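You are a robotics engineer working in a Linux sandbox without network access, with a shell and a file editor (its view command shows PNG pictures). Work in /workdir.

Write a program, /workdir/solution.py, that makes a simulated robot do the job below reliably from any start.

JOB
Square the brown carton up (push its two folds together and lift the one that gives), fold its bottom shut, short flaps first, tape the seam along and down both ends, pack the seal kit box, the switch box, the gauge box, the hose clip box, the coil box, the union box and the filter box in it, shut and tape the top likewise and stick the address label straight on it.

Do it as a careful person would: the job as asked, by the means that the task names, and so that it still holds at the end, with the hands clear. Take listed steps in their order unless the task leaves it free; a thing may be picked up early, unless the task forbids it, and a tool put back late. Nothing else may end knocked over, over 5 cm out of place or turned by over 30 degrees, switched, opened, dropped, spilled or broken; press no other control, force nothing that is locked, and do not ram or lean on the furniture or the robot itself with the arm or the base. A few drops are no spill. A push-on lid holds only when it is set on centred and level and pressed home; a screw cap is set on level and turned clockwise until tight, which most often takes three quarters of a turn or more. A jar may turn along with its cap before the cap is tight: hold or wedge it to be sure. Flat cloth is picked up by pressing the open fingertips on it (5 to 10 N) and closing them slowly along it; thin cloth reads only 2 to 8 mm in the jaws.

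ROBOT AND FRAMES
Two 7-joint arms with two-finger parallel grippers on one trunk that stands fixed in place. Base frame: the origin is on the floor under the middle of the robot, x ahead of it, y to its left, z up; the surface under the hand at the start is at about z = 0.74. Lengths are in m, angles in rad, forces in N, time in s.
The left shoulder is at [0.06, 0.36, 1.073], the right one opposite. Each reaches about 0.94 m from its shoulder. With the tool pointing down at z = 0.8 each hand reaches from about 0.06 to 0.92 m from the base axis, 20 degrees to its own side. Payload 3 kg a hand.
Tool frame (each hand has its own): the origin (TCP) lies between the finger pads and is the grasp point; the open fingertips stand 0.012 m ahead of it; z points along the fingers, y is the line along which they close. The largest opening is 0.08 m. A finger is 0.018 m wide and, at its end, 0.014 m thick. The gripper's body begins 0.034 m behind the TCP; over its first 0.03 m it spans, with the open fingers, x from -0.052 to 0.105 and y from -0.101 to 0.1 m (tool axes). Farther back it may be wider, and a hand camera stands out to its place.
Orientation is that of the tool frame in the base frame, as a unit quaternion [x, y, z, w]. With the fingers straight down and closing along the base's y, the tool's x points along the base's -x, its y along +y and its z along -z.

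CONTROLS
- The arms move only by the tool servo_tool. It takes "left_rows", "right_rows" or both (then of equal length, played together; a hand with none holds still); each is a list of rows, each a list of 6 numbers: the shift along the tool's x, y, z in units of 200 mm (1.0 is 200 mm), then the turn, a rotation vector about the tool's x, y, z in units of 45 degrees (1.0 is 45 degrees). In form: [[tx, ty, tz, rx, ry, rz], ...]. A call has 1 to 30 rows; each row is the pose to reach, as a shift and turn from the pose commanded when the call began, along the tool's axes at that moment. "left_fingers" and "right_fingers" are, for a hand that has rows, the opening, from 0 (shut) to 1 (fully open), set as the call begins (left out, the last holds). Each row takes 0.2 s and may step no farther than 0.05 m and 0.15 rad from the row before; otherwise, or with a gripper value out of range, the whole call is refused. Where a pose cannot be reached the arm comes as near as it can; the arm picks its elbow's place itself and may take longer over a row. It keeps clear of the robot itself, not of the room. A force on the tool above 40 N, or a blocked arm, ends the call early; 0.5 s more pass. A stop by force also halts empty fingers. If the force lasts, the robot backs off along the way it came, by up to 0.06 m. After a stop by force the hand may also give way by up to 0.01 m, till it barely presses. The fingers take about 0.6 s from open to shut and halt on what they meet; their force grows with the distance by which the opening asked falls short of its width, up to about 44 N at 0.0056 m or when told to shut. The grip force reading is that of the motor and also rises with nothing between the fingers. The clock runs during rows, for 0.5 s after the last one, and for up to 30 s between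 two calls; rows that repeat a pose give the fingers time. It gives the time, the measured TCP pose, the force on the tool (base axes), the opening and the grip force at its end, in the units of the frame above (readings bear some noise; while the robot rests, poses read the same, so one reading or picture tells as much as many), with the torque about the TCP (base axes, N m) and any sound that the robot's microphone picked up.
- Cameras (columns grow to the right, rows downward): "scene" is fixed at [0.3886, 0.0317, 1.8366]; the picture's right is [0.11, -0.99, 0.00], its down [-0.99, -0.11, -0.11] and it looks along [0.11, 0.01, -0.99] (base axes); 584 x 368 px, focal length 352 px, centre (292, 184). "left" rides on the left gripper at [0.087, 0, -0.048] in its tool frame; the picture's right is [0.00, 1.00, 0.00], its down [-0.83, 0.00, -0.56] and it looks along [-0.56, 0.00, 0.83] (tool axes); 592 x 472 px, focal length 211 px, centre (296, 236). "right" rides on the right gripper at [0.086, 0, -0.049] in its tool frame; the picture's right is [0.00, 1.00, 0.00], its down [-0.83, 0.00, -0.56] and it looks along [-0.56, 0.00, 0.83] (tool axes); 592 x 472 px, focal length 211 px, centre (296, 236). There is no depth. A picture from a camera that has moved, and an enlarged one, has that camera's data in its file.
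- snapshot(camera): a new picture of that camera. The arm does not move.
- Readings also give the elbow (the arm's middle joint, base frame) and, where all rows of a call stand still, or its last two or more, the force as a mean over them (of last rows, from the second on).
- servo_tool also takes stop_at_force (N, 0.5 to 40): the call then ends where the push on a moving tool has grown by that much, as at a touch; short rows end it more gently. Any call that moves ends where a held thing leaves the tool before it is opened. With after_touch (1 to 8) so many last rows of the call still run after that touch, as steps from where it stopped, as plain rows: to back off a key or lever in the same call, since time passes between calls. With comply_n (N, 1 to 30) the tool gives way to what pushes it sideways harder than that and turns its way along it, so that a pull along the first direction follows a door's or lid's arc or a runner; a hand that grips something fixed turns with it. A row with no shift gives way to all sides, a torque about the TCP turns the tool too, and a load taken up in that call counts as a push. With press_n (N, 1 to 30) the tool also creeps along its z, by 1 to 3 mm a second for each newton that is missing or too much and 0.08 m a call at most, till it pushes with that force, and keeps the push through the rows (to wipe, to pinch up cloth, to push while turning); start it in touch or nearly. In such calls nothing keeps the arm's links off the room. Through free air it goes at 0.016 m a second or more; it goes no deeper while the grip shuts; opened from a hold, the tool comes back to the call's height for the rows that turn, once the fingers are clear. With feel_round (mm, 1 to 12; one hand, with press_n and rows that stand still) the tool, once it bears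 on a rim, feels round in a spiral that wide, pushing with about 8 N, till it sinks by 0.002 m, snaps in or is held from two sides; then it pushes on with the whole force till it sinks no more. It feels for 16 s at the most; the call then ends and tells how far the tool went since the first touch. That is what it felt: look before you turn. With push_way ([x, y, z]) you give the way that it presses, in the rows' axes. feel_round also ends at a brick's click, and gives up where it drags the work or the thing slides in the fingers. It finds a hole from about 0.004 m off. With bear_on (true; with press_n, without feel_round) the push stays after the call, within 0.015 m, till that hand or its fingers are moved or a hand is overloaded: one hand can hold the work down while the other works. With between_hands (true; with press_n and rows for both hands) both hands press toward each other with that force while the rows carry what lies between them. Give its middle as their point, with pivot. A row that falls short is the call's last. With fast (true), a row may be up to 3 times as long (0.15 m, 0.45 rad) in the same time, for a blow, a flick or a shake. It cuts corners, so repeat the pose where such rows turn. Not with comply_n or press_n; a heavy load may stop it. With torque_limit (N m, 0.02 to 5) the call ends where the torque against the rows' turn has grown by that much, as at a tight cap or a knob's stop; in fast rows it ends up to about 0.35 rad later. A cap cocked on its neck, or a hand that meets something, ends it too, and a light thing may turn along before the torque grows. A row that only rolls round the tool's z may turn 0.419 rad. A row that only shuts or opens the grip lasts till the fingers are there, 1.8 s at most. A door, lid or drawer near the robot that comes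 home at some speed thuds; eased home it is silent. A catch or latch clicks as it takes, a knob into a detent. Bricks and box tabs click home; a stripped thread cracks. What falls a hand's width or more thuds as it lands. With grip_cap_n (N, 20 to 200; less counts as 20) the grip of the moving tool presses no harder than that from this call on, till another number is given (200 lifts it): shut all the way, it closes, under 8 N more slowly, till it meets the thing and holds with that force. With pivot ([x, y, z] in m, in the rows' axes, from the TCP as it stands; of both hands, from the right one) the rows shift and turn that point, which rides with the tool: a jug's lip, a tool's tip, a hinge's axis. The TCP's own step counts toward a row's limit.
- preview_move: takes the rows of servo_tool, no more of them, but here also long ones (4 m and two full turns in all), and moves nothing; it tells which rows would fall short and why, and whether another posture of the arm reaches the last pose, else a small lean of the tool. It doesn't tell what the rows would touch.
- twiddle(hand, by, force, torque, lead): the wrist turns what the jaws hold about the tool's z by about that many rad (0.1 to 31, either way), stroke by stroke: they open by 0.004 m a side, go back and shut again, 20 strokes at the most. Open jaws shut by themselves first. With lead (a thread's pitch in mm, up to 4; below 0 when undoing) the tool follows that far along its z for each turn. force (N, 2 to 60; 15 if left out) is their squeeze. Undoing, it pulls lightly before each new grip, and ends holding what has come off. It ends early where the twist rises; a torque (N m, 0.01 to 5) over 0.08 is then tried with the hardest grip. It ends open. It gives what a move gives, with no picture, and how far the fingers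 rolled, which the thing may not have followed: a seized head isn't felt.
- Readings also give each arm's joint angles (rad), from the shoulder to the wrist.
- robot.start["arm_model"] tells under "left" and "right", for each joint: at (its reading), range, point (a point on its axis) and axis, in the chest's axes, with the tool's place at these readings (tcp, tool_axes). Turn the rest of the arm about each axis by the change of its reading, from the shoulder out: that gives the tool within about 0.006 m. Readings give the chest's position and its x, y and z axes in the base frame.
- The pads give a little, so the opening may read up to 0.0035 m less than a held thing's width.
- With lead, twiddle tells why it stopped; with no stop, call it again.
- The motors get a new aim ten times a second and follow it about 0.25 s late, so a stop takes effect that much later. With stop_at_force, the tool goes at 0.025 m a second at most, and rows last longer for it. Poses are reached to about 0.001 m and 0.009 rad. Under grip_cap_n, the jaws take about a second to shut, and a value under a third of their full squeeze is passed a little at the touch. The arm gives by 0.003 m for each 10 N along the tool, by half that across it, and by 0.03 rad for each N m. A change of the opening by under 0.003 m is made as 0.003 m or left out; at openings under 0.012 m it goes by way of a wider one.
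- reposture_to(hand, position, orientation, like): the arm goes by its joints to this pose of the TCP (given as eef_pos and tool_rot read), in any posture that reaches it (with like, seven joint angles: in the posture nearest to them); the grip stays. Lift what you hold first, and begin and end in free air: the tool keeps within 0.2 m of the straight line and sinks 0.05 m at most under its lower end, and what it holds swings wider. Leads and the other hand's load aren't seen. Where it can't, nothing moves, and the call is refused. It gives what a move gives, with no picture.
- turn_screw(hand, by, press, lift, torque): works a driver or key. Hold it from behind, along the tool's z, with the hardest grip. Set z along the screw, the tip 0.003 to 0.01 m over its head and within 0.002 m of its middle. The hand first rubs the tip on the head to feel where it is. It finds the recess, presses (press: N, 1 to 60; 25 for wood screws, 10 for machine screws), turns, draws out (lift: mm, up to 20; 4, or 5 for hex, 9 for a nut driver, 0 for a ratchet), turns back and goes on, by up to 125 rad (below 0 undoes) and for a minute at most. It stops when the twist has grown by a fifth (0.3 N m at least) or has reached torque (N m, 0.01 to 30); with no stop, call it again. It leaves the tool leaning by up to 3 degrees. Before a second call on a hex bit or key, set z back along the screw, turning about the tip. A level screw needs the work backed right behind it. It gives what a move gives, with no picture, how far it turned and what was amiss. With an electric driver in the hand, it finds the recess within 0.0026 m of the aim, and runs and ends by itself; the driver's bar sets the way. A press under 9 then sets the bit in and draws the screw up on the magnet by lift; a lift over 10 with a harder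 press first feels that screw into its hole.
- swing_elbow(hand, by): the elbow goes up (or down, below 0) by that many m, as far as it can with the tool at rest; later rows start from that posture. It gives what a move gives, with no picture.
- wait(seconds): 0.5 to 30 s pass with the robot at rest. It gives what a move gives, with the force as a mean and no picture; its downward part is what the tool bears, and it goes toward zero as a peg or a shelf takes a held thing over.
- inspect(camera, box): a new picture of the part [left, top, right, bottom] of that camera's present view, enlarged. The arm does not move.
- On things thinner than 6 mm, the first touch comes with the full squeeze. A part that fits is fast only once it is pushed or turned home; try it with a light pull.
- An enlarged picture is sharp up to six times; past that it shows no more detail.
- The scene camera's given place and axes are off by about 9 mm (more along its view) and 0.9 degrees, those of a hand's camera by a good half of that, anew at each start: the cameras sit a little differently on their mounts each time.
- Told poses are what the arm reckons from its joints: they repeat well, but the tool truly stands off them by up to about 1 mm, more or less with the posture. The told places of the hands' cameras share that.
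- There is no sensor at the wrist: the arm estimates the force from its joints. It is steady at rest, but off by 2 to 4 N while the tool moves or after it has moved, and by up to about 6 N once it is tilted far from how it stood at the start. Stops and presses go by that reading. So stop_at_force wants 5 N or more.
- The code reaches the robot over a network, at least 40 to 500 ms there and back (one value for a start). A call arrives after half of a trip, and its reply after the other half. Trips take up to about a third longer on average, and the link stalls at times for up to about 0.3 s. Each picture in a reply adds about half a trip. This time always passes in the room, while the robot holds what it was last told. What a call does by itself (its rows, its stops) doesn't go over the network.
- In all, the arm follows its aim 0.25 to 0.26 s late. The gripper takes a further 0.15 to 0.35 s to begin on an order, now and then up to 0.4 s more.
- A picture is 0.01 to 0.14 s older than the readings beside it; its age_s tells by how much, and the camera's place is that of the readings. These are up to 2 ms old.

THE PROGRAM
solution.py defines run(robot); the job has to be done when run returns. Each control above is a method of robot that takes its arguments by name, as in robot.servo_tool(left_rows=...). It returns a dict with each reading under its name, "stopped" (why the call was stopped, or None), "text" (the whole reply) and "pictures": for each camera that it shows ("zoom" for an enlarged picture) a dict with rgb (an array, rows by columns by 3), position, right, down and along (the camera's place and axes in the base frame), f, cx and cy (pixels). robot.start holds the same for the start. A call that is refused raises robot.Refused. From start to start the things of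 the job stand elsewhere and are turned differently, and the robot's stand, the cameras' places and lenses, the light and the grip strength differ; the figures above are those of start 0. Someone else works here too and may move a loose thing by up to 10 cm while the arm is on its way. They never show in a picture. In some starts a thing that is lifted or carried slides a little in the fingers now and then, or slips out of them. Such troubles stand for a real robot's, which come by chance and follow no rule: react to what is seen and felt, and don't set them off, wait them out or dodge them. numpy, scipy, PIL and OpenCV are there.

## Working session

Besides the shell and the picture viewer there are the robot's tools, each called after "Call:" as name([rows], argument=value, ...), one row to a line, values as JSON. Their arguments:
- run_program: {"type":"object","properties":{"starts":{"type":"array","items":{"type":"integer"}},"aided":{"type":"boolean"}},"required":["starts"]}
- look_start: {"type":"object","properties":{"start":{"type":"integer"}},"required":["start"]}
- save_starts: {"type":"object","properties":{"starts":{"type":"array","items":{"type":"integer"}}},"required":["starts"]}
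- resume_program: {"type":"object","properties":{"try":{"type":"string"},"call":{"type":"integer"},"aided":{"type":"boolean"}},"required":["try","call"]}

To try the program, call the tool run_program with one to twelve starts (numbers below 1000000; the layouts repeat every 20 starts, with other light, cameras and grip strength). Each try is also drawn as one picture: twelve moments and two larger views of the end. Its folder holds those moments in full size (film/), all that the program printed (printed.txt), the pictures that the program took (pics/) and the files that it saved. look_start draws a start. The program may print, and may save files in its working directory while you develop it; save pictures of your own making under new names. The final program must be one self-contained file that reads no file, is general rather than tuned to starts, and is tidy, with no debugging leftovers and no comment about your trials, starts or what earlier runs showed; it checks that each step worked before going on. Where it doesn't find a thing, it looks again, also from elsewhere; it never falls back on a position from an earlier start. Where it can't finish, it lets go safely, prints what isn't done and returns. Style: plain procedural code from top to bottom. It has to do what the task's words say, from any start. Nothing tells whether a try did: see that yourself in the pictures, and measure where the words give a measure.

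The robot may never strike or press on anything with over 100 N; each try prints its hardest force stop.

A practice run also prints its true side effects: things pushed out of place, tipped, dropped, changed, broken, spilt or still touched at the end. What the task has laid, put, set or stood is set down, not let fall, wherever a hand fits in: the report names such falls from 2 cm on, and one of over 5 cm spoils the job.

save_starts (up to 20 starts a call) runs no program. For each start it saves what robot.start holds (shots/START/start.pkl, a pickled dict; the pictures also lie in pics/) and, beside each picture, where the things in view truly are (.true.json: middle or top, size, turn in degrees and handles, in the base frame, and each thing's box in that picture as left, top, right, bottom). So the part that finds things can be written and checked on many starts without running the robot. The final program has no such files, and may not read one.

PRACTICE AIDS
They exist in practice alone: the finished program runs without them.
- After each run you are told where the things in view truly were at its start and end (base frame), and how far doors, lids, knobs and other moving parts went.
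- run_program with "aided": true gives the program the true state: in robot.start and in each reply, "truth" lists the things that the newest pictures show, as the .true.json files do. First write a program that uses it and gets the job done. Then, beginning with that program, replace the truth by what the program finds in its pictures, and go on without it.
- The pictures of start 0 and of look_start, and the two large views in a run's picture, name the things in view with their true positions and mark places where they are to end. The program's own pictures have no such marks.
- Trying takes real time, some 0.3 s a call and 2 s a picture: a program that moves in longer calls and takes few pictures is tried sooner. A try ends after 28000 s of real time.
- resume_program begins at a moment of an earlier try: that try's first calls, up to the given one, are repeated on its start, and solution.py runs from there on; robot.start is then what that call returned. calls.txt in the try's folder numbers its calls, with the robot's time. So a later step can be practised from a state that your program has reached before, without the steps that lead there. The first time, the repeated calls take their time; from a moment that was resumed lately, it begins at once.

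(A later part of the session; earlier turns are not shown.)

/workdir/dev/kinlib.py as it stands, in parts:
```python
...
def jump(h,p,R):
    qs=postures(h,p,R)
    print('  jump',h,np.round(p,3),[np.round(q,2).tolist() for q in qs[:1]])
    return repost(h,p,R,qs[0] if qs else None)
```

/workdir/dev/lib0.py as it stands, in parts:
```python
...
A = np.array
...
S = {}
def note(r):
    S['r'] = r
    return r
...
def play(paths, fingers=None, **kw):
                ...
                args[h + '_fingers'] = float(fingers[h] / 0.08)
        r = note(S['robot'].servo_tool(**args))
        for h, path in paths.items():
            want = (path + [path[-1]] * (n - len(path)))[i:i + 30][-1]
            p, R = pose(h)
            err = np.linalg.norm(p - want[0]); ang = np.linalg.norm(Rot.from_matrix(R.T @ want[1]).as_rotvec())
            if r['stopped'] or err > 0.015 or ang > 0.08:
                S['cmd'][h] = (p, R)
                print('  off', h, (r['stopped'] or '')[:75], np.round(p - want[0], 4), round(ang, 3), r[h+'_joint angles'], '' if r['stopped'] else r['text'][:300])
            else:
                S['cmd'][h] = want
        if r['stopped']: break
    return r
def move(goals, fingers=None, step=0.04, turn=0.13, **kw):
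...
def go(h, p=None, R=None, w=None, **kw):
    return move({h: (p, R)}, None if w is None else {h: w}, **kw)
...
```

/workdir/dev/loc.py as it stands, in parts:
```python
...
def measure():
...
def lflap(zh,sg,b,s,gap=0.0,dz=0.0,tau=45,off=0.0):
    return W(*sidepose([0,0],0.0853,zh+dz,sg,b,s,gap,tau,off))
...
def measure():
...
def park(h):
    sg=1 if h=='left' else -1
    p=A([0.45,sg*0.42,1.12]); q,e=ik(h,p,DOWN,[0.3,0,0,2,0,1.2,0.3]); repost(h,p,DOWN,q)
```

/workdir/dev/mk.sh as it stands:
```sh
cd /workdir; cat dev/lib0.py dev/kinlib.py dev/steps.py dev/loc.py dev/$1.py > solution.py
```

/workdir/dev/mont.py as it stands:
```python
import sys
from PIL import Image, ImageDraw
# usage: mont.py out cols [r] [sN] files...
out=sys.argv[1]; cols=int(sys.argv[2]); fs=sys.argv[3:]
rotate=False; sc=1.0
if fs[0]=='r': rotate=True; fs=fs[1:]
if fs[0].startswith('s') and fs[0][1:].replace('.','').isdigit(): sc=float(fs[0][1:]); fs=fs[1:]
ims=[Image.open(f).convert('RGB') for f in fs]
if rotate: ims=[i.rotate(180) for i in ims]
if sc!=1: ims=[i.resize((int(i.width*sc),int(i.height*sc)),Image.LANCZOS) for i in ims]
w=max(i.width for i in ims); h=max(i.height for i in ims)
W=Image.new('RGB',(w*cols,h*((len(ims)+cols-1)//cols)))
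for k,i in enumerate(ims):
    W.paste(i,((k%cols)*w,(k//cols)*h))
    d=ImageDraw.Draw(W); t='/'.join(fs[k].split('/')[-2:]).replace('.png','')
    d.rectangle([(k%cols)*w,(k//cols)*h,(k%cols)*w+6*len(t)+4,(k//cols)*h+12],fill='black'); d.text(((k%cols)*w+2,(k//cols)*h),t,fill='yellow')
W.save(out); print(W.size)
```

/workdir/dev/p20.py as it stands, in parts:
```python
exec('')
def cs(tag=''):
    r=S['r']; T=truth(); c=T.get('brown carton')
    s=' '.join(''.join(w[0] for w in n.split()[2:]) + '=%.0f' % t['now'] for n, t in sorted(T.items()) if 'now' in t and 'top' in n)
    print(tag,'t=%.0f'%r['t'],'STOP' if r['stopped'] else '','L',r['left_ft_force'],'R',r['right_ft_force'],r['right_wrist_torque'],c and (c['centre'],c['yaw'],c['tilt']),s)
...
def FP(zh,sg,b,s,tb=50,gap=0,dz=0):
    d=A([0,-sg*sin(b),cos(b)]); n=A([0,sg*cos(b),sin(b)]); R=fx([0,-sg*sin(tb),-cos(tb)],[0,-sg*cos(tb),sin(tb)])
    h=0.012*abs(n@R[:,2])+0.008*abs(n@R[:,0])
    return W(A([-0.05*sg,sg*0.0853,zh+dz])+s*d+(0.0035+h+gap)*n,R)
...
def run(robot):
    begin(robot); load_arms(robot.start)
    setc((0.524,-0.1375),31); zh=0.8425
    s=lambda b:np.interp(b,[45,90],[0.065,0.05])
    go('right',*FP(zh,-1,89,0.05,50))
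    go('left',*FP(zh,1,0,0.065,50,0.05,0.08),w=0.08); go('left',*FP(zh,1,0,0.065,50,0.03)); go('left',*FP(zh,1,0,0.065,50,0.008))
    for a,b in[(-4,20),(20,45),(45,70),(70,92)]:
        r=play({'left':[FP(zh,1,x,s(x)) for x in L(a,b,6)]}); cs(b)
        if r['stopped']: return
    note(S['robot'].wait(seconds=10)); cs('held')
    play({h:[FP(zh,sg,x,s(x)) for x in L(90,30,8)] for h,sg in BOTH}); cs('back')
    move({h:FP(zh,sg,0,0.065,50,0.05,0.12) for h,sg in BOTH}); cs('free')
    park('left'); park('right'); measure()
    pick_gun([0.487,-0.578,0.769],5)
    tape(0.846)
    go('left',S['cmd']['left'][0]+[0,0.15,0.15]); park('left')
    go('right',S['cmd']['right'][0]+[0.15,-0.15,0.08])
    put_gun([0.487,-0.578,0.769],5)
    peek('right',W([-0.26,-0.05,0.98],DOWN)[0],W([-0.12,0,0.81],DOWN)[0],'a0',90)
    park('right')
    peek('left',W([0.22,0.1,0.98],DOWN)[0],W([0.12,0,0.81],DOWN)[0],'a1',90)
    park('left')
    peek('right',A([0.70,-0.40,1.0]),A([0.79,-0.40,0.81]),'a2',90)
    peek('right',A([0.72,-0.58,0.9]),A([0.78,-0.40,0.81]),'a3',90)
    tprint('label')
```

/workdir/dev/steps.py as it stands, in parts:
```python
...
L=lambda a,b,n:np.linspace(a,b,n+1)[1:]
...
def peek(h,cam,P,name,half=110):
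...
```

Call:
resume_program(try="055_start15", call=362, aided=true)

```text
start 15: the program ran to its end; ended at 914 s after 73 calls; force stops 1, the hardest at 45 N; side effects: none; picture: runs/056_start15/film.png
truly, at the start (base frame, m): brown carton middle [0.56, -0.115, 0.742], turned -90.0 degrees; seal kit box middle [0.443, 0.269, 0.752], turned -68.0 degrees; brown carton inside top [0.515, -0.115, 0.828], turned -90.0 degrees; switch box middle [0.666, 0.285, 0.754], turned -169.0 degrees; gauge box middle [0.53, 0.206, 0.758], turned 104.0 degrees; hose clip box middle [0.724, 0.108, 0.755], turned -52.0 degrees; coil box middle [0.743, 0.205, 0.76], turned 144.0 degrees; union box middle [0.534, 0.112, 0.753], turned -128.0 degrees; filter box middle [0.737, 0.017, 0.759], turned 18.0 degrees; address label middle [0.79, -0.4, 0.815], turned -90.0 degrees; brown carton back wall middle [0.56, -0.285, 0.752], turned to 178.0 degrees (shut 90.0, open 0.0); brown carton back bottom flap middle [0.466, -0.285, 0.752], turned to 0.0 degrees (shut 90.0, open 0.0); brown carton back top flap middle [0.654, -0.285, 0.752], turned to 0.0 degrees (shut 90.0, open 0.0); brown carton front bottom flap middle [0.466, -0.115, 0.742], turned to 0.0 degrees (shut 90.0, open 0.0); brown carton left wall middle [0.56, -0.08, 0.749], turned to 2.0 degrees (shut 90.0, open 0.0); brown carton left bottom flap middle [0.47, -0.08, 0.749], turned to 0.0 degrees (shut 90.0, open 0.0)
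truly, at the end (base frame, m): brown carton middle [0.479, -0.108, 0.792], turned 46.0 degrees; union box middle [0.569, -0.188, 0.796], turned 137.0 degrees; address label middle [0.79, -0.4, 0.815], turned -90.0 degrees; label feeder middle [0.816, -0.4, 0.777], turned -90.0 degrees; blue tape gun middle [0.577, -0.557, 0.769], turned 5.0 degrees; brown carton back wall middle [0.608, -0.225, 0.792], turned to 92.2 degrees (shut 90.0, open 0.0); brown carton back top flap middle [0.584, -0.201, 0.869], turned to 53.2 degrees (shut 90.0, open 0.0); brown carton left top flap middle [0.488, -0.222, 0.84], turned to 88.9 degrees (shut 90.0, open 0.0); brown carton left wall middle [0.459, -0.254, 0.792], turned to 87.8 degrees (shut 90.0, open 0.0); brown carton right top flap middle [0.6, -0.111, 0.84], turned to 88.9 degrees (shut 90.0, open 0.0); brown carton front top flap middle [0.504, -0.132, 0.869], turned to 52.9 degrees (shut 90.0, open 0.0); brown carton right wall middle [0.629, -0.079, 0.792], turned to 87.8 degrees (shut 90.0, open 0.0)
truly, parts that move: brown carton back wall turns from 90 (shut) to 0 (open) degrees: 178 at the start, 92.2 to 178 on the way, 92.2 at the end; brown carton back bottom flap turns from 90 (shut) to 0 (open) degrees: 0 at the start, 0 to 0 on the way, 0 at the end; brown carton back top flap turns from 90 (shut) to 0 (open) degrees: 0 at the start, 0 to 90.3 on the way, 53.2 at the end; brown carton front bottom flap turns from 90 (shut) to 0 (open) degrees: 0 at the start, 0 to 90 on the way, 90 at the end; brown carton left wall turns from 90 (shut) to 0 (open) degrees: 2 at the start, 2 to 87.8 on the way, 87.8 at the end; brown carton left bottom flap turns from 90 (shut) to 0 (open) degrees: 0 at the start, 0 to 89.8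 on the way, 89.7 at the end; brown carton left top flap turns from 90 (shut) to 0 (open) degrees: 64.8 at the start, 64.7 to 91.9 on the way, 88.9 at the end; brown carton right top flap turns from 90 (shut) to 0 (open) degrees: 65.8 at the start, 65.7 to 92.4 on the way, 88.9 at the end
3.2, 12.0] R [-0.3, -1.6, -1.2] [0.24, 0.08, -0.22] ([0.477, -0.112, 0.792], 42.0, 90) btf=90 ftf=90 ltf=90 rtf=90
beyond t=856  L [1.1, -2.6, 12.4] R [0.6, -0.2, -4.4] [-0.04, 0.36, -0.03] ([0.477, -0.112, 0.792], 42.0, 90) btf=53 ftf=90 ltf=90 rtf=90
below t=860  L [0.8, -1.8, 12.7] R [-1.0, 0.1, -5.6] [0.02, 0.45, -0.09] ([0.477, -0.112, 0.792], 42.0, 90) btf=53 ftf=90 ltf=90 rtf=90
in t=862  L [1.7, -0.8, 12.0] R [-7.0, -7.3, -5.5] [-0.24, 0.64, -0.27] ([0.477, -0.111, 0.792], 42.0, 90) btf=53 ftf=90 ltf=90 rtf=90
dn1 t=864  L [1.8, -0.1, 12.3] R [-5.9, -6.1, -4.3] [-0.41, 0.64, -0.24] ([0.477, -0.111, 0.792], 42.0, 90) btf=53 ftf=90 ltf=90 rtf=90
dn2 t=865  L [1.3, 0.0, 12.7] R [-4.6, -6.3, -6.5] [-0.35, 0.78, -0.51] ([0.477, -0.111, 0.792], 42.0, 90) btf=53 ftf=90 ltf=90 rtf=90
36 t=866  L [1.7, -0.2, 12.3] R [-1.5, -3.5, -7.7] [-0.01, 0.49, -0.44] ([0.477, -0.111, 0.792], 42.0, 90) btf=53 ftf=90 ltf=90 rtf=90
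44 t=868  L [2.1, -0.8, 11.7] R [-4.4, -4.4, -8.3] [-0.03, 0.67, -0.47] ([0.477, -0.111, 0.792], 42.0, 90) btf=53 ftf=90 ltf=90 rtf=90
52 t=869  L [7.6, 6.7, 11.7] R [-8.2, -13.6, -7.1] [-0.49, 0.84, -0.42] ([0.482, -0.108, 0.792], 46.0, 90) btf=60 ftf=90 ltf=90 rtf=90
off t=871  L [6.6, 5.6, 12.6] R [0.2, -0.1, -6.5] [0.1, 0.44, -0.15] ([0.482, -0.108, 0.792], 46.0, 90) btf=53 ftf=90 ltf=90 rtf=90
off t=873  L [5.9, 5.0, 12.7] R [-1.0, -1.4, -6.3] [0.04, 0.4, -0.3] ([0.482, -0.108, 0.792], 46.0, 90) btf=53 ftf=90 ltf=90 rtf=90
free t=875  L [0.5, 2.1, -1.8] R [-1.2, -1.3, -6.5] [0.03, 0.31, -0.25] ([0.479, -0.108, 0.792], 46.0, 90) btf=53 ftf=53 ltf=89 rtf=89
low t=887.0  [0.5398, -0.5764, 0.8093] F [-1.3, 1.3, -4.0] T [-0.31, 0.24, 0.06] w 0.022 g 39.2 
  off right stopped in row 11 (right hand): the force on the tool changed by as much as [-0.0029 -0.0044  0.0033] 0.014 [-1.669, 1.293, 1.227, 2.147, -1.515, 1.15, 0.328] 
down t=890.1 stopped in row 11 (right hand): the force on the tool change [0.5389, -0.5776, 0.7673] F [-0.9, 0.4, -3.1] T [-0.19, 0.31, 0.22] w 0.022 g 39.1 
    {'name': 'blue tape gun', 'centre': [0.577, -0.557, 0.769], 'size': [0.307, 0.125, 0.058], 'yaw': 5.0, 'tilt': 0, 'foot_top_z': [0.74, 0.798], 'handles': [[0.485, -0.583, 0.769]]}
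    {'name': 'address label', 'centre': [0.79, -0.4, 0.815], 'size': [0.076, 0.114, 0.0], 'yaw': -90.0, 'tilt': 0, 'foot_top_z': [0.814, 0.816]}
    {'name': 'label feeder', 'centre': [0.816, -0.4, 0.777], 'size': [0.12, 0.118, 0.075], 'yaw': -90.0, 'tilt': 0, 'foot_top_z': [0.74, 0.815]}
```

```bash
cd /workdir; head -36 runs/056_start15/printed.txt | cut -c1-220; python3 dev/mont.py tmp/m.png 2 runs/056_start15/a[0-3].png
```

```text
  off left  [-0.0052  0.0097  0.045 ] 0.008 [-0.204, 0.325, 1.011, 2.704, -0.024, -0.578, -3.492] t: 765.9
left_eef_pos: [0.4074, -0.0394, 0.9525]
left_tool_rot: [0.787, -0.448, 0.368, 0.211]
left_ft_force: [0.3, 1.5, -2.5]
left_wrist_torque: [-0.11, 0.0, -0.02]
left_gripper_width: 0.08
left_grasp_force: 0.2
left_joint angles: [-0.204, 0.325, 1.011, 2.704, -0.024, -0.578, -3.492]
left_elbow: [0.
  off left  [-0.0098  0.0188  0.0318] 0.015 [-0.168, 0.41, 1.018, 2.658, 0.115, -0.576, -3.644] t: 767.0
left_eef_pos: [0.4141, -0.0492, 0.9393]
left_tool_rot: [0.79, -0.45, 0.362, 0.206]
left_ft_force: [0.8, 0.8, -1.6]
left_wrist_torque: [-0.13, -0.1, -0.11]
left_gripper_width: 0.08
left_grasp_force: 0.0
left_joint angles: [-0.168, 0.41, 1.018, 2.658, 0.115, -0.576, -3.644]
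left_elbow: [0.235
  off left  [-0.0206  0.0382  0.0223] 0.024 [-0.106, 0.438, 0.963, 2.621, 0.131, -0.571, -3.663] t: 767.7
left_eef_pos: [0.4196, -0.0569, 0.9319]
left_tool_rot: [0.792, -0.451, 0.358, 0.205]
left_ft_force: [0.9, 1.0, -1.5]
left_wrist_torque: [-0.08, -0.06, -0.12]
left_gripper_width: 0.08
left_grasp_force: 0.1
left_joint angles: [-0.106, 0.438, 0.963, 2.621, 0.131, -0.571, -3.663]
left_elbow: [0
20 t=768  L [0.9, 1.0, -1.5] R [0.5, -0.3, 1.1] [0.1, 0.21, 0.0] ([0.475, -0.06, 0.792], 31.0, 90) btf=88 ftf=0 ltf=90 rtf=90
45 t=770  L [-3.4, 6.5, 5.2] R [0.5, 0.0, 0.5] [0.21, 0.08, -0.01] ([0.482, -0.105, 0.792], 40.0, 90) btf=89 ftf=15 ltf=90 rtf=90
70 t=771  L [-2.6, 6.3, 7.8] R [1.1, 0.0, 0.6] [0.19, 0.08, 0.08] ([0.483, -0.108, 0.792], 41.0, 90) btf=89 ftf=27 ltf=90 rtf=90
  off left  [-0.0013  0.0037  0.0274] 0.018 [0.422, 0.607, 0.464, 2.316, 0.023, -0.585, -3.512] t: 772.5
left_eef_pos: [0.462, -0.1298, 0.8853]
left_tool_rot: [0.786, -0.45, 0.374, 0.203]
left_ft_force: [-2.2, 5.7, 9.2]
left_wrist_torque: [-0.05, -0.63, 0.13]
left_gripper_width: 0.08
(1184, 944)
```

View /workdir/tmp/m.png

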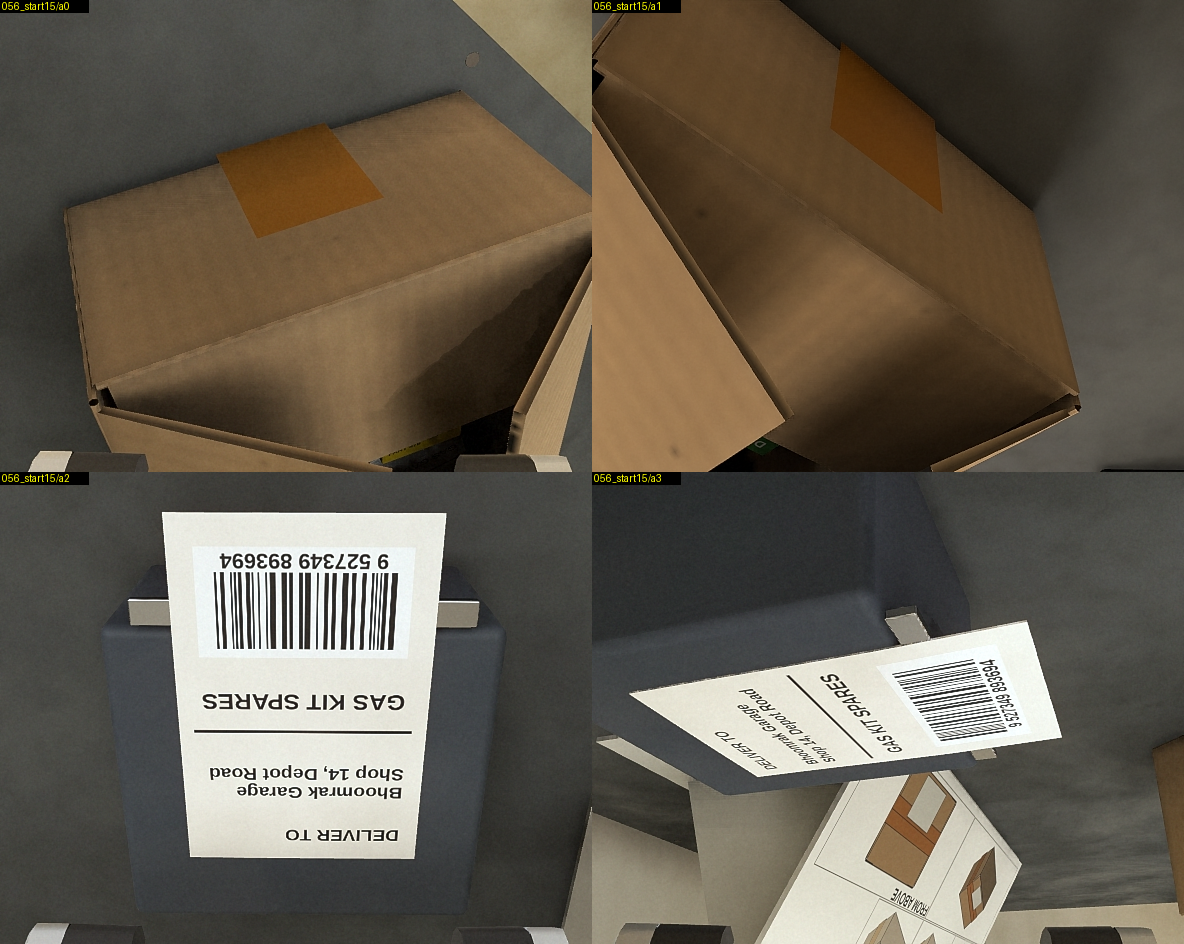

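```bash
cd /workdir; python3 - <<'E'
s=open('dev/p20.py').read()
a=s.index("    go('left',*FP(zh,1,0,0.065,50,0.05,0.08)"); b=s.index("    park('left'); park('right'); measure()")
s=s[:a]+'''    LF=lambda b,gap=0,dz=0:lflap(zh,1,b,s(b),gap,dz,off=-0.03)
    go('left',S['cmd']['left'][0]+[-0.03,0.1,0.05]); jump('left',*LF(0,0.06,0.12)); go('left',*LF(0,0.03),w=0); go('left',*LF(0,0.008))
    for a,b in[(-4,20),(20,45),(45,70),(70,92)]:
        r=play({'left':[LF(x) for x in L(a,b,6)]}); cs(b)
        if r['stopped']: return
    note(S['robot'].wait(seconds=10)); cs('held')
    play({'left':[LF(x) for x in L(90,30,8)],'right':[FP(zh,-1,x,s(x)) for x in L(90,30,8)]}); cs('back')
    move({'left':LF(0,0.05,0.12),'right':FP(zh,-1,0,0.065,50,0.05,0.12)}); cs('free')
'''+s[b:]
a=s.index("    peek('right',A([0.70"); s=s[:a]
s=s.replace("exec('')\n","")
open('dev/p20.py','w').write(s)
s=open('dev/lib0.py').read()
s=s.replace(", '' if r['stopped'] else r['text'][:300])",")")
open('dev/lib0.py','w').write(s)
E
sh dev/mk.sh p20; python3 dev/layouts.py 2>/dev/null | head -50; cat dev/layouts.py
```

```text
0 ([0.652, -0.065], -94.0) [('addre', [0.816, -0.339], -92.0)] 7 []
1 ([0.503, -0.036], -105.0) [('addre', [0.707, -0.284], -75.0)] 7 []
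2 ([0.61, -0.165], -90.0) [('addre', [0.84, -0.45], -90.0), ('blue ', [0.629, -0.603], 5.0)] 7 []
3 ([0.5, -0.174], -75.0) [('addre', [0.778, -0.44], -74.0)] 7 []
4 ([0.5, -0.016], -95.0) [('addre', [0.875, -0.305], -85.0)] 7 []
5 ([0.46, -0.065], -90.0) [('addre', [0.69, -0.35], -90.0)] 7 ['leaflet']
6 ([0.56, -0.015], -90.0) [('addre', [0.79, -0.3], -90.0), ('blue ', [0.579, -0.453], 5.0)] 7 []
7 ([0.61, 0.035], -90.0) [('addre', [0.84, -0.25], -90.0), ('blue ', [0.629, -0.403], 5.0)] 7 []
8 ([0.537, -0.027], -102.0) [('addre', [0.751, -0.283], -82.0)] 7 []
9 ([0.557, -0.121], -101.0) [('addre', [0.821, -0.4], -115.0)] 7 []
10 ([0.399, -0.126], -70.0) [('addre', [0.798, -0.362], -125.0)] 7 ['leaflet']
11 ([0.37, -0.113], -87.0) [('addre', [0.737, -0.365], -82.0)] 7 []
12 ([0.673, -0.098], -83.0) [('addre', [0.909, -0.309], -98.0)] 7 []
13 ([0.492, -0.05], -104.0) [('addre', [0.69, -0.3], -90.0)] 7 ['leaflet']
14 ([0.553, 0.011], -91.0) [('addre', [0.914, -0.21], -103.0), ('blue ', [0.579, -0.403], 5.0)] 7 []
15 ([0.56, -0.115], -90.0) [('addre', [0.79, -0.4], -90.0)] 7 []
16 ([0.52, -0.071], -90.0) [('addre', [0.745, -0.258], -104.0)] 7 []
17 ([0.61, 0.035], -90.0) [('addre', [0.84, -0.25], -90.0), ('blue ', [0.629, -0.403], 5.0)] 7 []
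18 ([0.5, -0.057], -96.0) [('addre', [0.781, -0.317], -102.0)] 7 []
19 ([0.56, -0.115], -90.0) [('addre', [0.79, -0.4], -90.0)] 7 []
import json,glob,numpy as np,cv2
def things(k):
    T={}
    for f in glob.glob('shots/%d/pics/*.true.json'%k):
        for t in json.load(open(f))['things']: T[t['name']]=t
    return T
if __name__=='__main__':
  tiles=[]
  for k in range(20):
    T=things(k); im=np.full((300,440,3),255,np.uint8)
    P=lambda x,y:(int((0.6-y)*330),int((1.05-x)*330))
    def rect(c,s,yaw,col,fill=False):
        a=np.radians(yaw);u=np.array([np.cos(a),np.sin(a)]);v=np.array([-u[1],u[0]])
        pts=np.array([P(*(np.array(c[:2])+i*u*s[0]/2+j*v*s[1]/2)) for i,j in[(1,1),(1,-1),(-1,-1),(-1,1)]])
        cv2.fillPoly(im,[pts],col) if fill else cv2.polylines(im,[pts],True,col,1)
    for x in np.arange(0.2,1.05,0.1): cv2.line(im,P(x,0.6),P(x,-0.75),(225,225,225) if abs(x-.5)>.01 else (150,150,150))
    for y in np.arange(-0.7,0.61,0.1): cv2.line(im,P(0.1,y),P(1.05,y),(225,225,225) if abs(y)>.01 else (150,150,150))
    c=T.get('brown carton')
    if c:
        a=np.radians(c['yaw']);u=np.array([np.cos(a),np.sin(a)])
        rect(np.array(c['centre'][:2])+0.085*u,[0.41,0.27],c['yaw'],(60,120,180))
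    for n,t in T.items():
        if n.endswith('box'): rect(t['centre'],t['size'],t['yaw'],(0,140,0),True)
        if n in('address label','label feeder'): rect(t['centre'],t['size'],t['yaw'],(0,0,0))
        if 'gun' in n: rect(t['centre'],t['size'],t['yaw'],(200,0,0))
    cv2.putText(im,str(k),(5,20),0,0.7,(0,0,255),2); tiles.append(im)
    print(k,c and (c['centre'][:2],c['yaw']),[(n[:5],T[n]['centre'][:2],T[n]['yaw']) for n in ('address label','blue tape gun') if n in T],sum(n.endswith('box') for n in T),[n for n in T if not n.endswith('box') and 'carton' not in n and n not in('address label','blue tape gun','label feeder')])
  cv2.imwrite('/tmp/m.png',np.vstack([np.hstack(tiles[i:i+4]) for i in range(0,20,4)]))
```

Call:
resume_program(try="055_start15", call=362, aided=true)

```text
start 15: the program ran to its end; ended at 919 s after 68 calls; force stops 1, the hardest at 41 N; side effects: none; picture: runs/057_start15/film.png
truly, at the start (base frame, m): brown carton middle [0.56, -0.115, 0.742], turned -90.0 degrees; seal kit box middle [0.443, 0.269, 0.752], turned -68.0 degrees; brown carton inside top [0.515, -0.115, 0.828], turned -90.0 degrees; switch box middle [0.666, 0.285, 0.754], turned -169.0 degrees; gauge box middle [0.53, 0.206, 0.758], turned 104.0 degrees; hose clip box middle [0.724, 0.108, 0.755], turned -52.0 degrees; coil box middle [0.743, 0.205, 0.76], turned 144.0 degrees; union box middle [0.534, 0.112, 0.753], turned -128.0 degrees; filter box middle [0.737, 0.017, 0.759], turned 18.0 degrees; address label middle [0.79, -0.4, 0.815], turned -90.0 degrees; brown carton back wall middle [0.56, -0.285, 0.752], turned to 178.0 degrees (shut 90.0, open 0.0); brown carton back bottom flap middle [0.466, -0.285, 0.752],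 turned to 0.0 degrees (shut 90.0, open 0.0); brown carton back top flap middle [0.654, -0.285, 0.752], turned to 0.0 degrees (shut 90.0, open 0.0); brown carton front bottom flap middle [0.466, -0.115, 0.742], turned to 0.0 degrees (shut 90.0, open 0.0); brown carton left wall middle [0.56, -0.08, 0.749], turned to 2.0 degrees (shut 90.0, open 0.0); brown carton left bottom flap middle [0.47, -0.08, 0.749], turned to 0.0 degrees (shut 90.0, open 0.0)
truly, at the end (base frame, m): brown carton middle [0.467, -0.135, 0.792], turned 42.0 degrees; seal kit box middle [0.612, -0.158, 0.759], turned -48.0 degrees; switch box middle [0.622, -0.161, 0.785], turned 130.0 degrees; gauge box middle [0.557, -0.101, 0.765], turned -37.0 degrees; hose clip box middle [0.502, -0.168, 0.758], turned 133.0 degrees; union box middle [0.552, -0.222, 0.796], turned 133.0 degrees; filter box middle [0.505, -0.169, 0.792], turned 132.0 degrees; address label middle [0.79, -0.4, 0.815], turned -90.0 degrees; brown carton back top flap middle [0.576, -0.247, 0.882], turned to 24.2 degrees (shut 90.0, open 0.0); brown carton left top flap middle [0.468, -0.249, 0.84], turned to 88.9 degrees (shut 90.0, open 0.0); brown carton left wall middle [0.437, -0.279, 0.792], turned to 87.7 degrees (shut 90.0, open 0.0); brown carton front top flap middle [0.489, -0.16, 0.87], turned to 51.4 degrees (shut 90.0, open 0.0); brown carton back wall middle [0.588, -0.26, 0.792], turned to 92.3 degrees (shut 90.0, open 0.0); blue tape gun middle [0.581, -0.557, 0.769], turned 5.0 degrees; brown carton right top flap middle [0.587, -0.146, 0.84], turned to 88.3 degrees (shut 90.0, open 0.0)
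truly, parts that move: brown carton back wall turns from 90 (shut) to 0 (open) degrees: 178 at the start, 92.2 to 178 on the way, 92.3 at the end; brown carton back bottom flap turns from 90 (shut) to 0 (open) degrees: 0 at the start, 0 to 90.1 on the way, 90 at the end; brown carton back top flap turns from 90 (shut) to 0 (open) degrees: 0 at the start, 0 to 90 on the way, 24.2 at the end; brown carton front bottom flap turns from 90 (shut) to 0 (open) degrees: 0 at the start, 0 to 90.1 on the way, 90 at the end; brown carton left wall turns from 90 (shut) to 0 (open) degrees: 2 at the start, 2 to 87.8 on the way, 87.7 at the end; brown carton left bottom flap turns from 90 (shut) to 0 (open) degrees: 0 at the start, 0 to 89.8 on the way, 89.7 at the end; brown carton right top flap turns from 90 (shut) to 0 (open) degrees: 89.6 at the start, 88.3 to 96.1 on the way, 88.3 at the end; brown carton right wall turns from 90 (shut) to 0 (open) degrees: 87.8 at the start, 87.7 to 87.8 on the way, 87.7 at the end
8, 0.792], 29.0, 90) btf=12 ftf=83 ltf=90 rtf=89
beyond t=867  L [0.6, 0.6, 17.4] R [-0.3, 1.0, -7.9] [0.41, 0.75, 0.19] ([0.466, -0.098, 0.792], 29.0, 90) btf=8 ftf=83 ltf=90 rtf=89
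  off right  [-0.0071 -0.0025  0.0152] 0.006 [-1.759, 0.867, 1.134, 2.566, 0.084, 1.613, -0.588]
below t=871  L [1.6, -1.2, 16.1] R [0.7, 0.4, 2.5] [0.69, -0.65, 0.27] ([0.466, -0.098, 0.792], 29.0, 90) btf=20 ftf=83 ltf=90 rtf=89
in t=874  L [6.0, 1.7, 15.6] R [-11.7, -5.5, 1.7] [0.7, -0.66, -0.31] ([0.469, -0.097, 0.792], 33.0, 90) btf=25 ftf=83 ltf=97 rtf=89
dn1 t=876  L [6.2, 1.6, 15.6] R [-8.9, -4.9, 6.3] [0.68, -1.66, -0.34] ([0.469, -0.097, 0.792], 33.0, 90) btf=25 ftf=83 ltf=105 rtf=89
  off right  [-0.0021 -0.0053  0.0022] 0.119 [-1.606, 0.913, 1.033, 2.513, 0.105, 1.463, -0.499]
dn2 t=877  L [7.7, 8.1, 16.0] R [-18.1, -18.9, 21.4] [1.65, -3.75, -2.3] ([0.472, -0.095, 0.792], 38.0, 90) btf=32 ftf=83 ltf=126 rtf=89
  off right stopped in row 7 (right hand): the force on the tool passed its limit at 41 [ 0.0098 -0.0001 -0.0021] 0.033 [-1.471, 0.874, 1.045, 2.436, 0.223, 1.532, -0.232]
36 t=879 STOP L [-1.7, 2.7, 3.8] R [3.8, 1.4, 1.5] [0.86, -0.88, -0.15] ([0.472, -0.095, 0.792], 40.0, 90) btf=24 ftf=70 ltf=125 rtf=89
44 t=880  L [-4.0, 3.6, 6.3] R [5.3, -3.6, 1.4] [0.79, -1.01, -0.64] ([0.472, -0.096, 0.792], 40.0, 90) btf=24 ftf=68 ltf=134 rtf=89
52 t=882  L [-4.0, 3.9, 6.5] R [3.0, -6.1, -0.4] [0.58, -0.57, -0.66] ([0.472, -0.096, 0.792], 40.0, 90) btf=24 ftf=68 ltf=142 rtf=88
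off t=884  L [-1.8, 0.7, 2.6] R [4.6, 4.6, 2.5] [1.07, -0.64, 0.08] ([0.466, -0.11, 0.792], 32.0, 90) btf=24 ftf=63 ltf=135 rtf=88
off t=886  L [-1.2, 1.0, 2.1] R [-0.6, -1.4, -7.6] [0.14, 0.54, -0.34] ([0.466, -0.11, 0.792], 32.0, 90) btf=22 ftf=62 ltf=89 rtf=88
free t=888  L [1.3, 0.9, -2.6] R [-1.2, -1.6, -7.9] [0.24, 0.61, -0.36] ([0.466, -0.11, 0.792], 32.0, 90) btf=23 ftf=52 ltf=89 rtf=88
low t=898.8  [0.5366, -0.5763, 0.8054] F [-1.3, 0.7, -4.7] T [-0.14, 0.24, 0.07] w 0.022 g 38.6 
  off right stopped in row 11 (right hand): the force on the tool changed by as much as [-0.0072 -0.0039  0.0024] 0.029 [-1.356, 0.806, 0.857, 2.183, -1.084, 0.696, 0.209]
down t=901.8 stopped in row 11 (right hand): the force on the tool change [0.5346, -0.5771, 0.7664] F [-0.4, 0.5, -3.0] T [-0.17, 0.23, 0.07] w 0.022 g 39.2 
    {'name': 'blue tape gun', 'centre': [0.581, -0.557, 0.769], 'size': [0.307, 0.125, 0.058], 'yaw': 5.0, 'tilt': 0, 'foot_top_z': [0.74, 0.798], 'handles': [[0.489, -0.583, 0.769]]}
```

```bash
cd /workdir; head -30 runs/057_start15/printed.txt | cut -c1-200
```

```text
  jump left [ 0.413 -0.011  1.027] [[0.9, -0.15, 0.06, 2.51, 1.67, 0.06, -0.14]]
20 t=774  L [-3.7, 3.7, -0.4] R [1.0, 0.5, 2.3] [0.06, 0.29, 0.02] ([0.482, -0.077, 0.792], 35.0, 90) btf=89 ftf=8 ltf=90 rtf=90
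45 t=776  L [-1.0, 4.4, 7.9] R [1.1, 0.4, 1.8] [0.06, 0.3, 0.02] ([0.486, -0.085, 0.792], 37.0, 90) btf=89 ftf=26 ltf=90 rtf=90
70 t=778  L [0.1, 4.2, 9.6] R [1.1, 0.5, 1.5] [0.06, 0.31, 0.03] ([0.486, -0.085, 0.792], 37.0, 90) btf=89 ftf=46 ltf=90 rtf=90
92 t=779  L [4.6, -0.4, 10.7] R [1.2, 0.4, 1.3] [0.06, 0.3, 0.04] ([0.486, -0.085, 0.792], 37.0, 90) btf=89 ftf=77 ltf=90 rtf=90
held t=790  L [3.7, 0.3, 10.3] R [1.3, -0.1, 1.0] [0.07, 0.28, 0.04] ([0.486, -0.085, 0.792], 37.0, 90) btf=89 ftf=78 ltf=90 rtf=90
back t=792  L [0.8, 1.9, -2.2] R [-1.2, 1.2, -1.6] [0.0, 0.1, 0.04] ([0.486, -0.085, 0.792], 37.0, 90) btf=53 ftf=45 ltf=89 rtf=89
free t=793  L [0.7, 1.3, -1.2] R [0.7, -0.8, -2.4] [0.21, 0.18, -0.07] ([0.486, -0.085, 0.792], 37.0, 90) btf=53 ftf=45 ltf=89 rtf=89
   carton [ 0.54  -0.153  0.792] 37.0 {'left wall': [-0.1222, 0.0007, 0.792], 'back wall': [0.0022, -0.0868, 0.792], 'front wall': [-0.0022, 0.0868, 0.792]}
shut t=806.9  [0.5409, -0.5739, 0.7666] F [-1.6, 0.6, -0.8] T [-0.01, -0.57, 0.32] w 0.022 g 39.2 
up t=811.0  [0.5413, -0.5729, 1.1269] F [-0.9, 0.6, -5.7] T [-0.24, 0.21, -0.06] w 0.022 g 38.8 
  jump left [ 0.484 -0.195  0.998] [[1.14, 0.54, -0.27, 1.51, 0.16, 1.11, 1.48]]
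hold t=821  L [-0.5, 0.9, 12.0] R [-0.3, 0.4, -5.4] [-0.19, 0.44, 0.04] ([0.486, -0.085, 0.792], 37.0, 90) btf=90 ftf=90 ltf=90 rtf=90
  off right stopped in row 13 (left hand): the arm was blocked (hand on something outsi [-0.0348 -0.0874  0.0001] 0.312 [0.012, 1.196, 0.286, 0.473, 0.965, 2.18, 1.344]
  off right stopped in row 3 (left hand): the arm was blocked (hand on something outsid [-0.0292 -0.0754  0.1225] 0.316 [-0.12, 1.318, 0.915, 0.496, 0.431, 2.054, 1.463]
pre t=827 STOP L [0.5, 3.9, 5.2] R [-1.3, -0.5, -6.4] [0.2, 0.28, -0.16] ([0.487, -0.084, 0.792], 36.0, 90) btf=78 ftf=81 ltf=90 rtf=90
  off right stopped in row 30 (left hand): the arm was blocked (hand on something outsi [ 0.0006 -0.0029  0.0118] 0.064 [-0.113, 1.426, 0.88, 0.63, 0.534, 1.841, 1.58]
press t=834 STOP L [0.4, 2.4, 1.1] R [-1.4, -0.2, -0.7] [-0.25, 0.69, -0.31] ([0.487, -0.084, 0.792], 36.0, 90) btf=90 ftf=81 ltf=90 rtf=90
up t=835  L [-0.8, 1.7, 1.9] R [0.4, -1.7, -1.7] [-0.15, 0.55, -0.08] ([0.487, -0.084, 0.792], 36.0, 90) btf=90 ftf=81 ltf=90 rtf=90
up3 t=837  L [-1.1, 3.1, 4.2] R [0.3, -1.0, -7.7] [0.4, 0.26, -0.23] ([0.487, -0.084, 0.792], 36.0, 90) btf=77 ftf=80 ltf=90 rtf=89
over t=840  L [-1.8, 1.9, 4.8] R [5.3, 3.1, -5.9] [0.88, -0.56, 0.16] ([0.486, -0.084, 0.792], 36.0, 90) btf=77 ftf=80 ltf=90 rtf=89
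down t=842  L [-1.6, 1.4, 4.6] R [4.8, 2.9, -6.7] [0.9, -0.29, 0.2] ([0.486, -0.084, 0.792], 36.0, 90) btf=77 ftf=80 ltf=90 rtf=89
  off right  [ 0.0208  0.0145 -0.0039] 0.039 [-0.707, 0.972, 1.038, 1.677, 0.623, 1.581, 0.862]
top t=845  L [-2.6, 0.0, 3.8] R [8.3, 3.6, -7.0] [0.95, -0.84, 0.3] ([0.474, -0.094, 0.792], 33.0, 90) btf=76 ftf=80 ltf=90 rtf=89
  jump left [ 0.475 -0.034  0.959] [[0.77, 0.12, 0.0, 2.38, 0.22, 0.27, -0.35]]
side t=855  L [-0.7, 2.0, 21.2] R [-0.3, -2.5, -4.0] [-0.05, 0.24, -0.3] ([0.466, -0.098, 0.792], 29.0, 90) btf=40 ftf=70 ltf=89 rtf=96
top3 t=859  L [1.7, -0.7, 16.5] R [-1.7, 0.9, -6.1] [0.32, 0.62, -0.02] ([0.466, -0.098, 0.792], 29.0, 90) btf=23 ftf=83 ltf=90 rtf=89
top4 t=864  L [1.8, -0.7, 16.0] R [-0.5, 1.8, -6.8] [0.24, 0.59, 0.11] ([0.466, -0.098, 0.792], 29.0, 90) btf=12 ftf=83 ltf=90 rtf=89
beyond t=867  L [0.6, 0.6, 17.4] R [-0.3, 1.0, -7.9] [0.41, 0.75, 0.19] ([0.466, -0.098, 0.792], 29.0, 90) btf=8 ftf=83 ltf=90 rtf=89
  off right  [-0.0071 -0.0025  0.0152] 0.006 [-1.759, 0.867, 1.134, 2.566, 0.084, 1.613, -0.588]
```

View /workdir/runs/057_start15/film.png

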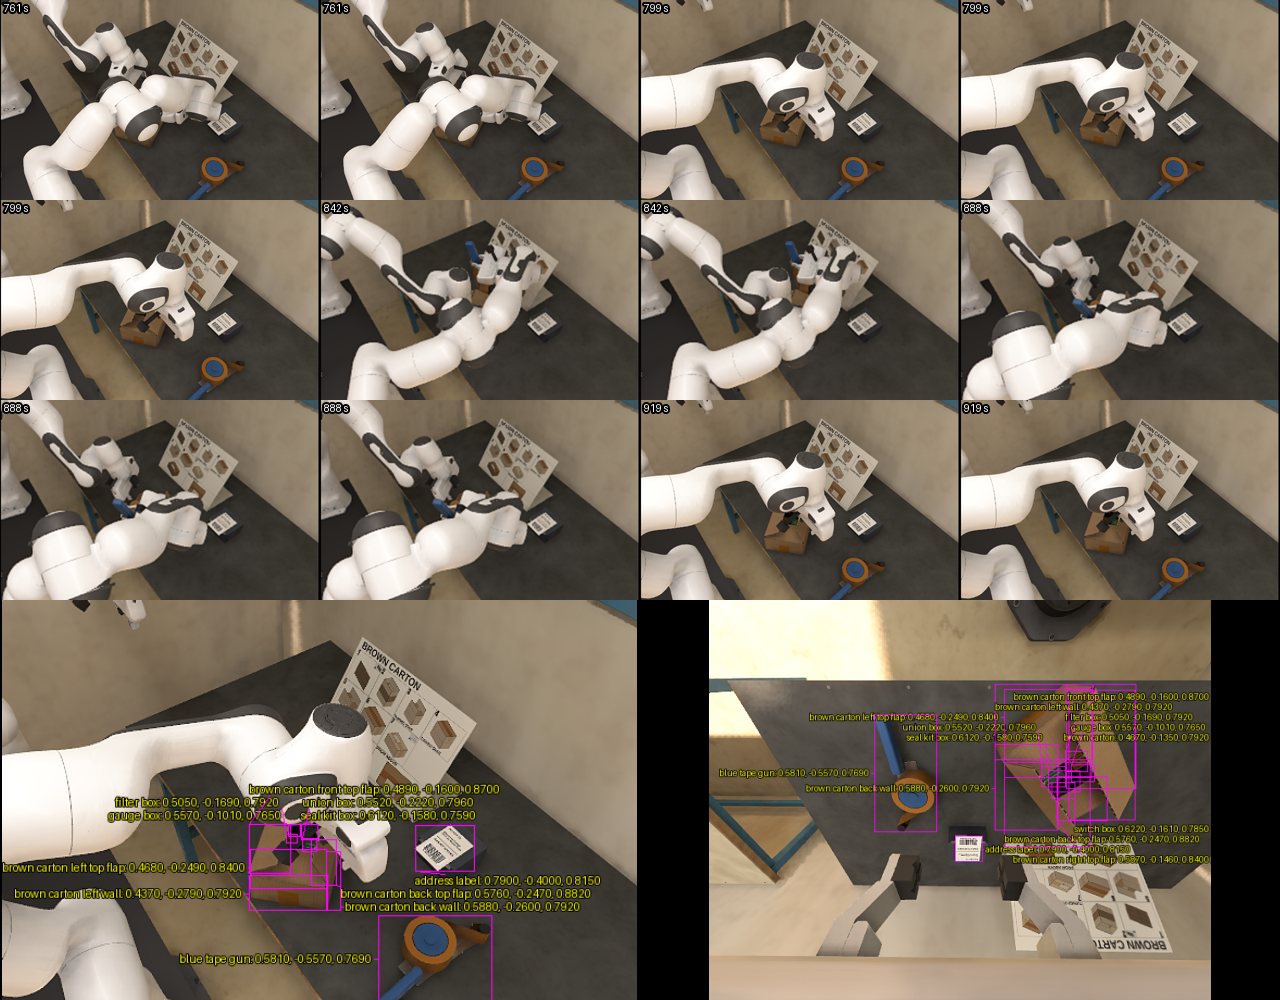

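```bash
cd /workdir
cat dev/off.py; python3 dev/off.py; python3 dev/layouts.py >/dev/null; ls runs/00[1-6]*/*.png | head -40
```

```text
exec(open('/workdir/dev/lib0.py').read()); exec(open('/workdir/dev/kinlib.py').read())
load_arms(pickle.load(open('/workdir/shots/6/start.pkl','rb')))
np.set_printoptions(precision=2,suppress=True,linewidth=170)
def rep(h,poses,all=False):
    for q0 in postures(h,*poses[0])[:3 if all else 1]:
        print(h,'start',q0,round(margin(h,q0),2))
        for (q,e,m),(p,R) in zip(follow(h,q0,poses[1:]),poses[1:]): print('    ',A(p),q,'err',round(e,3),'m',round(m,2),'elbow',fk(h,q)[3][3],'wrist',fk(h,q)[3][4])
runs/003_start6/film.png
runs/003_start6/gun0.png
runs/003_start6/gun1.png
runs/003_start6/gun2.png
runs/003_start6/lab0.png
runs/003_start6/lab1.png
runs/003_start6/leaf.png
runs/003_start6/leaf1.png
runs/003_start6/leaf2.png
runs/003_start6/leaf3.png
runs/003_start6/leaf4.png
runs/004_start6/c0.png
runs/004_start6/c1.png
runs/004_start6/c2.png
runs/004_start6/cz0.png
runs/004_start6/cz1.png
runs/004_start6/cz2.png
runs/004_start6/film.png
runs/004_start6/g0.png
runs/004_start6/g1.png
runs/004_start6/g2.png
runs/004_start6/g3.png
runs/004_start6/g4.png
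runs/004_start6/g5.png
runs/004_start6/g6.png
runs/004_start6/g7.png
runs/004_start6/g8.png
runs/004_start6/gz0.png
runs/004_start6/gz1.png
runs/004_start6/gz2.png
runs/004_start6/gz3.png
runs/004_start6/gz4.png
runs/004_start6/gz5.png
runs/004_start6/gz6.png
runs/004_start6/gz7.png
runs/004_start6/gz8.png
runs/004_start6/leaf.png
runs/004_start6/leaf1.png
runs/004_start6/leaf2.png
runs/005_start6/film.png
```

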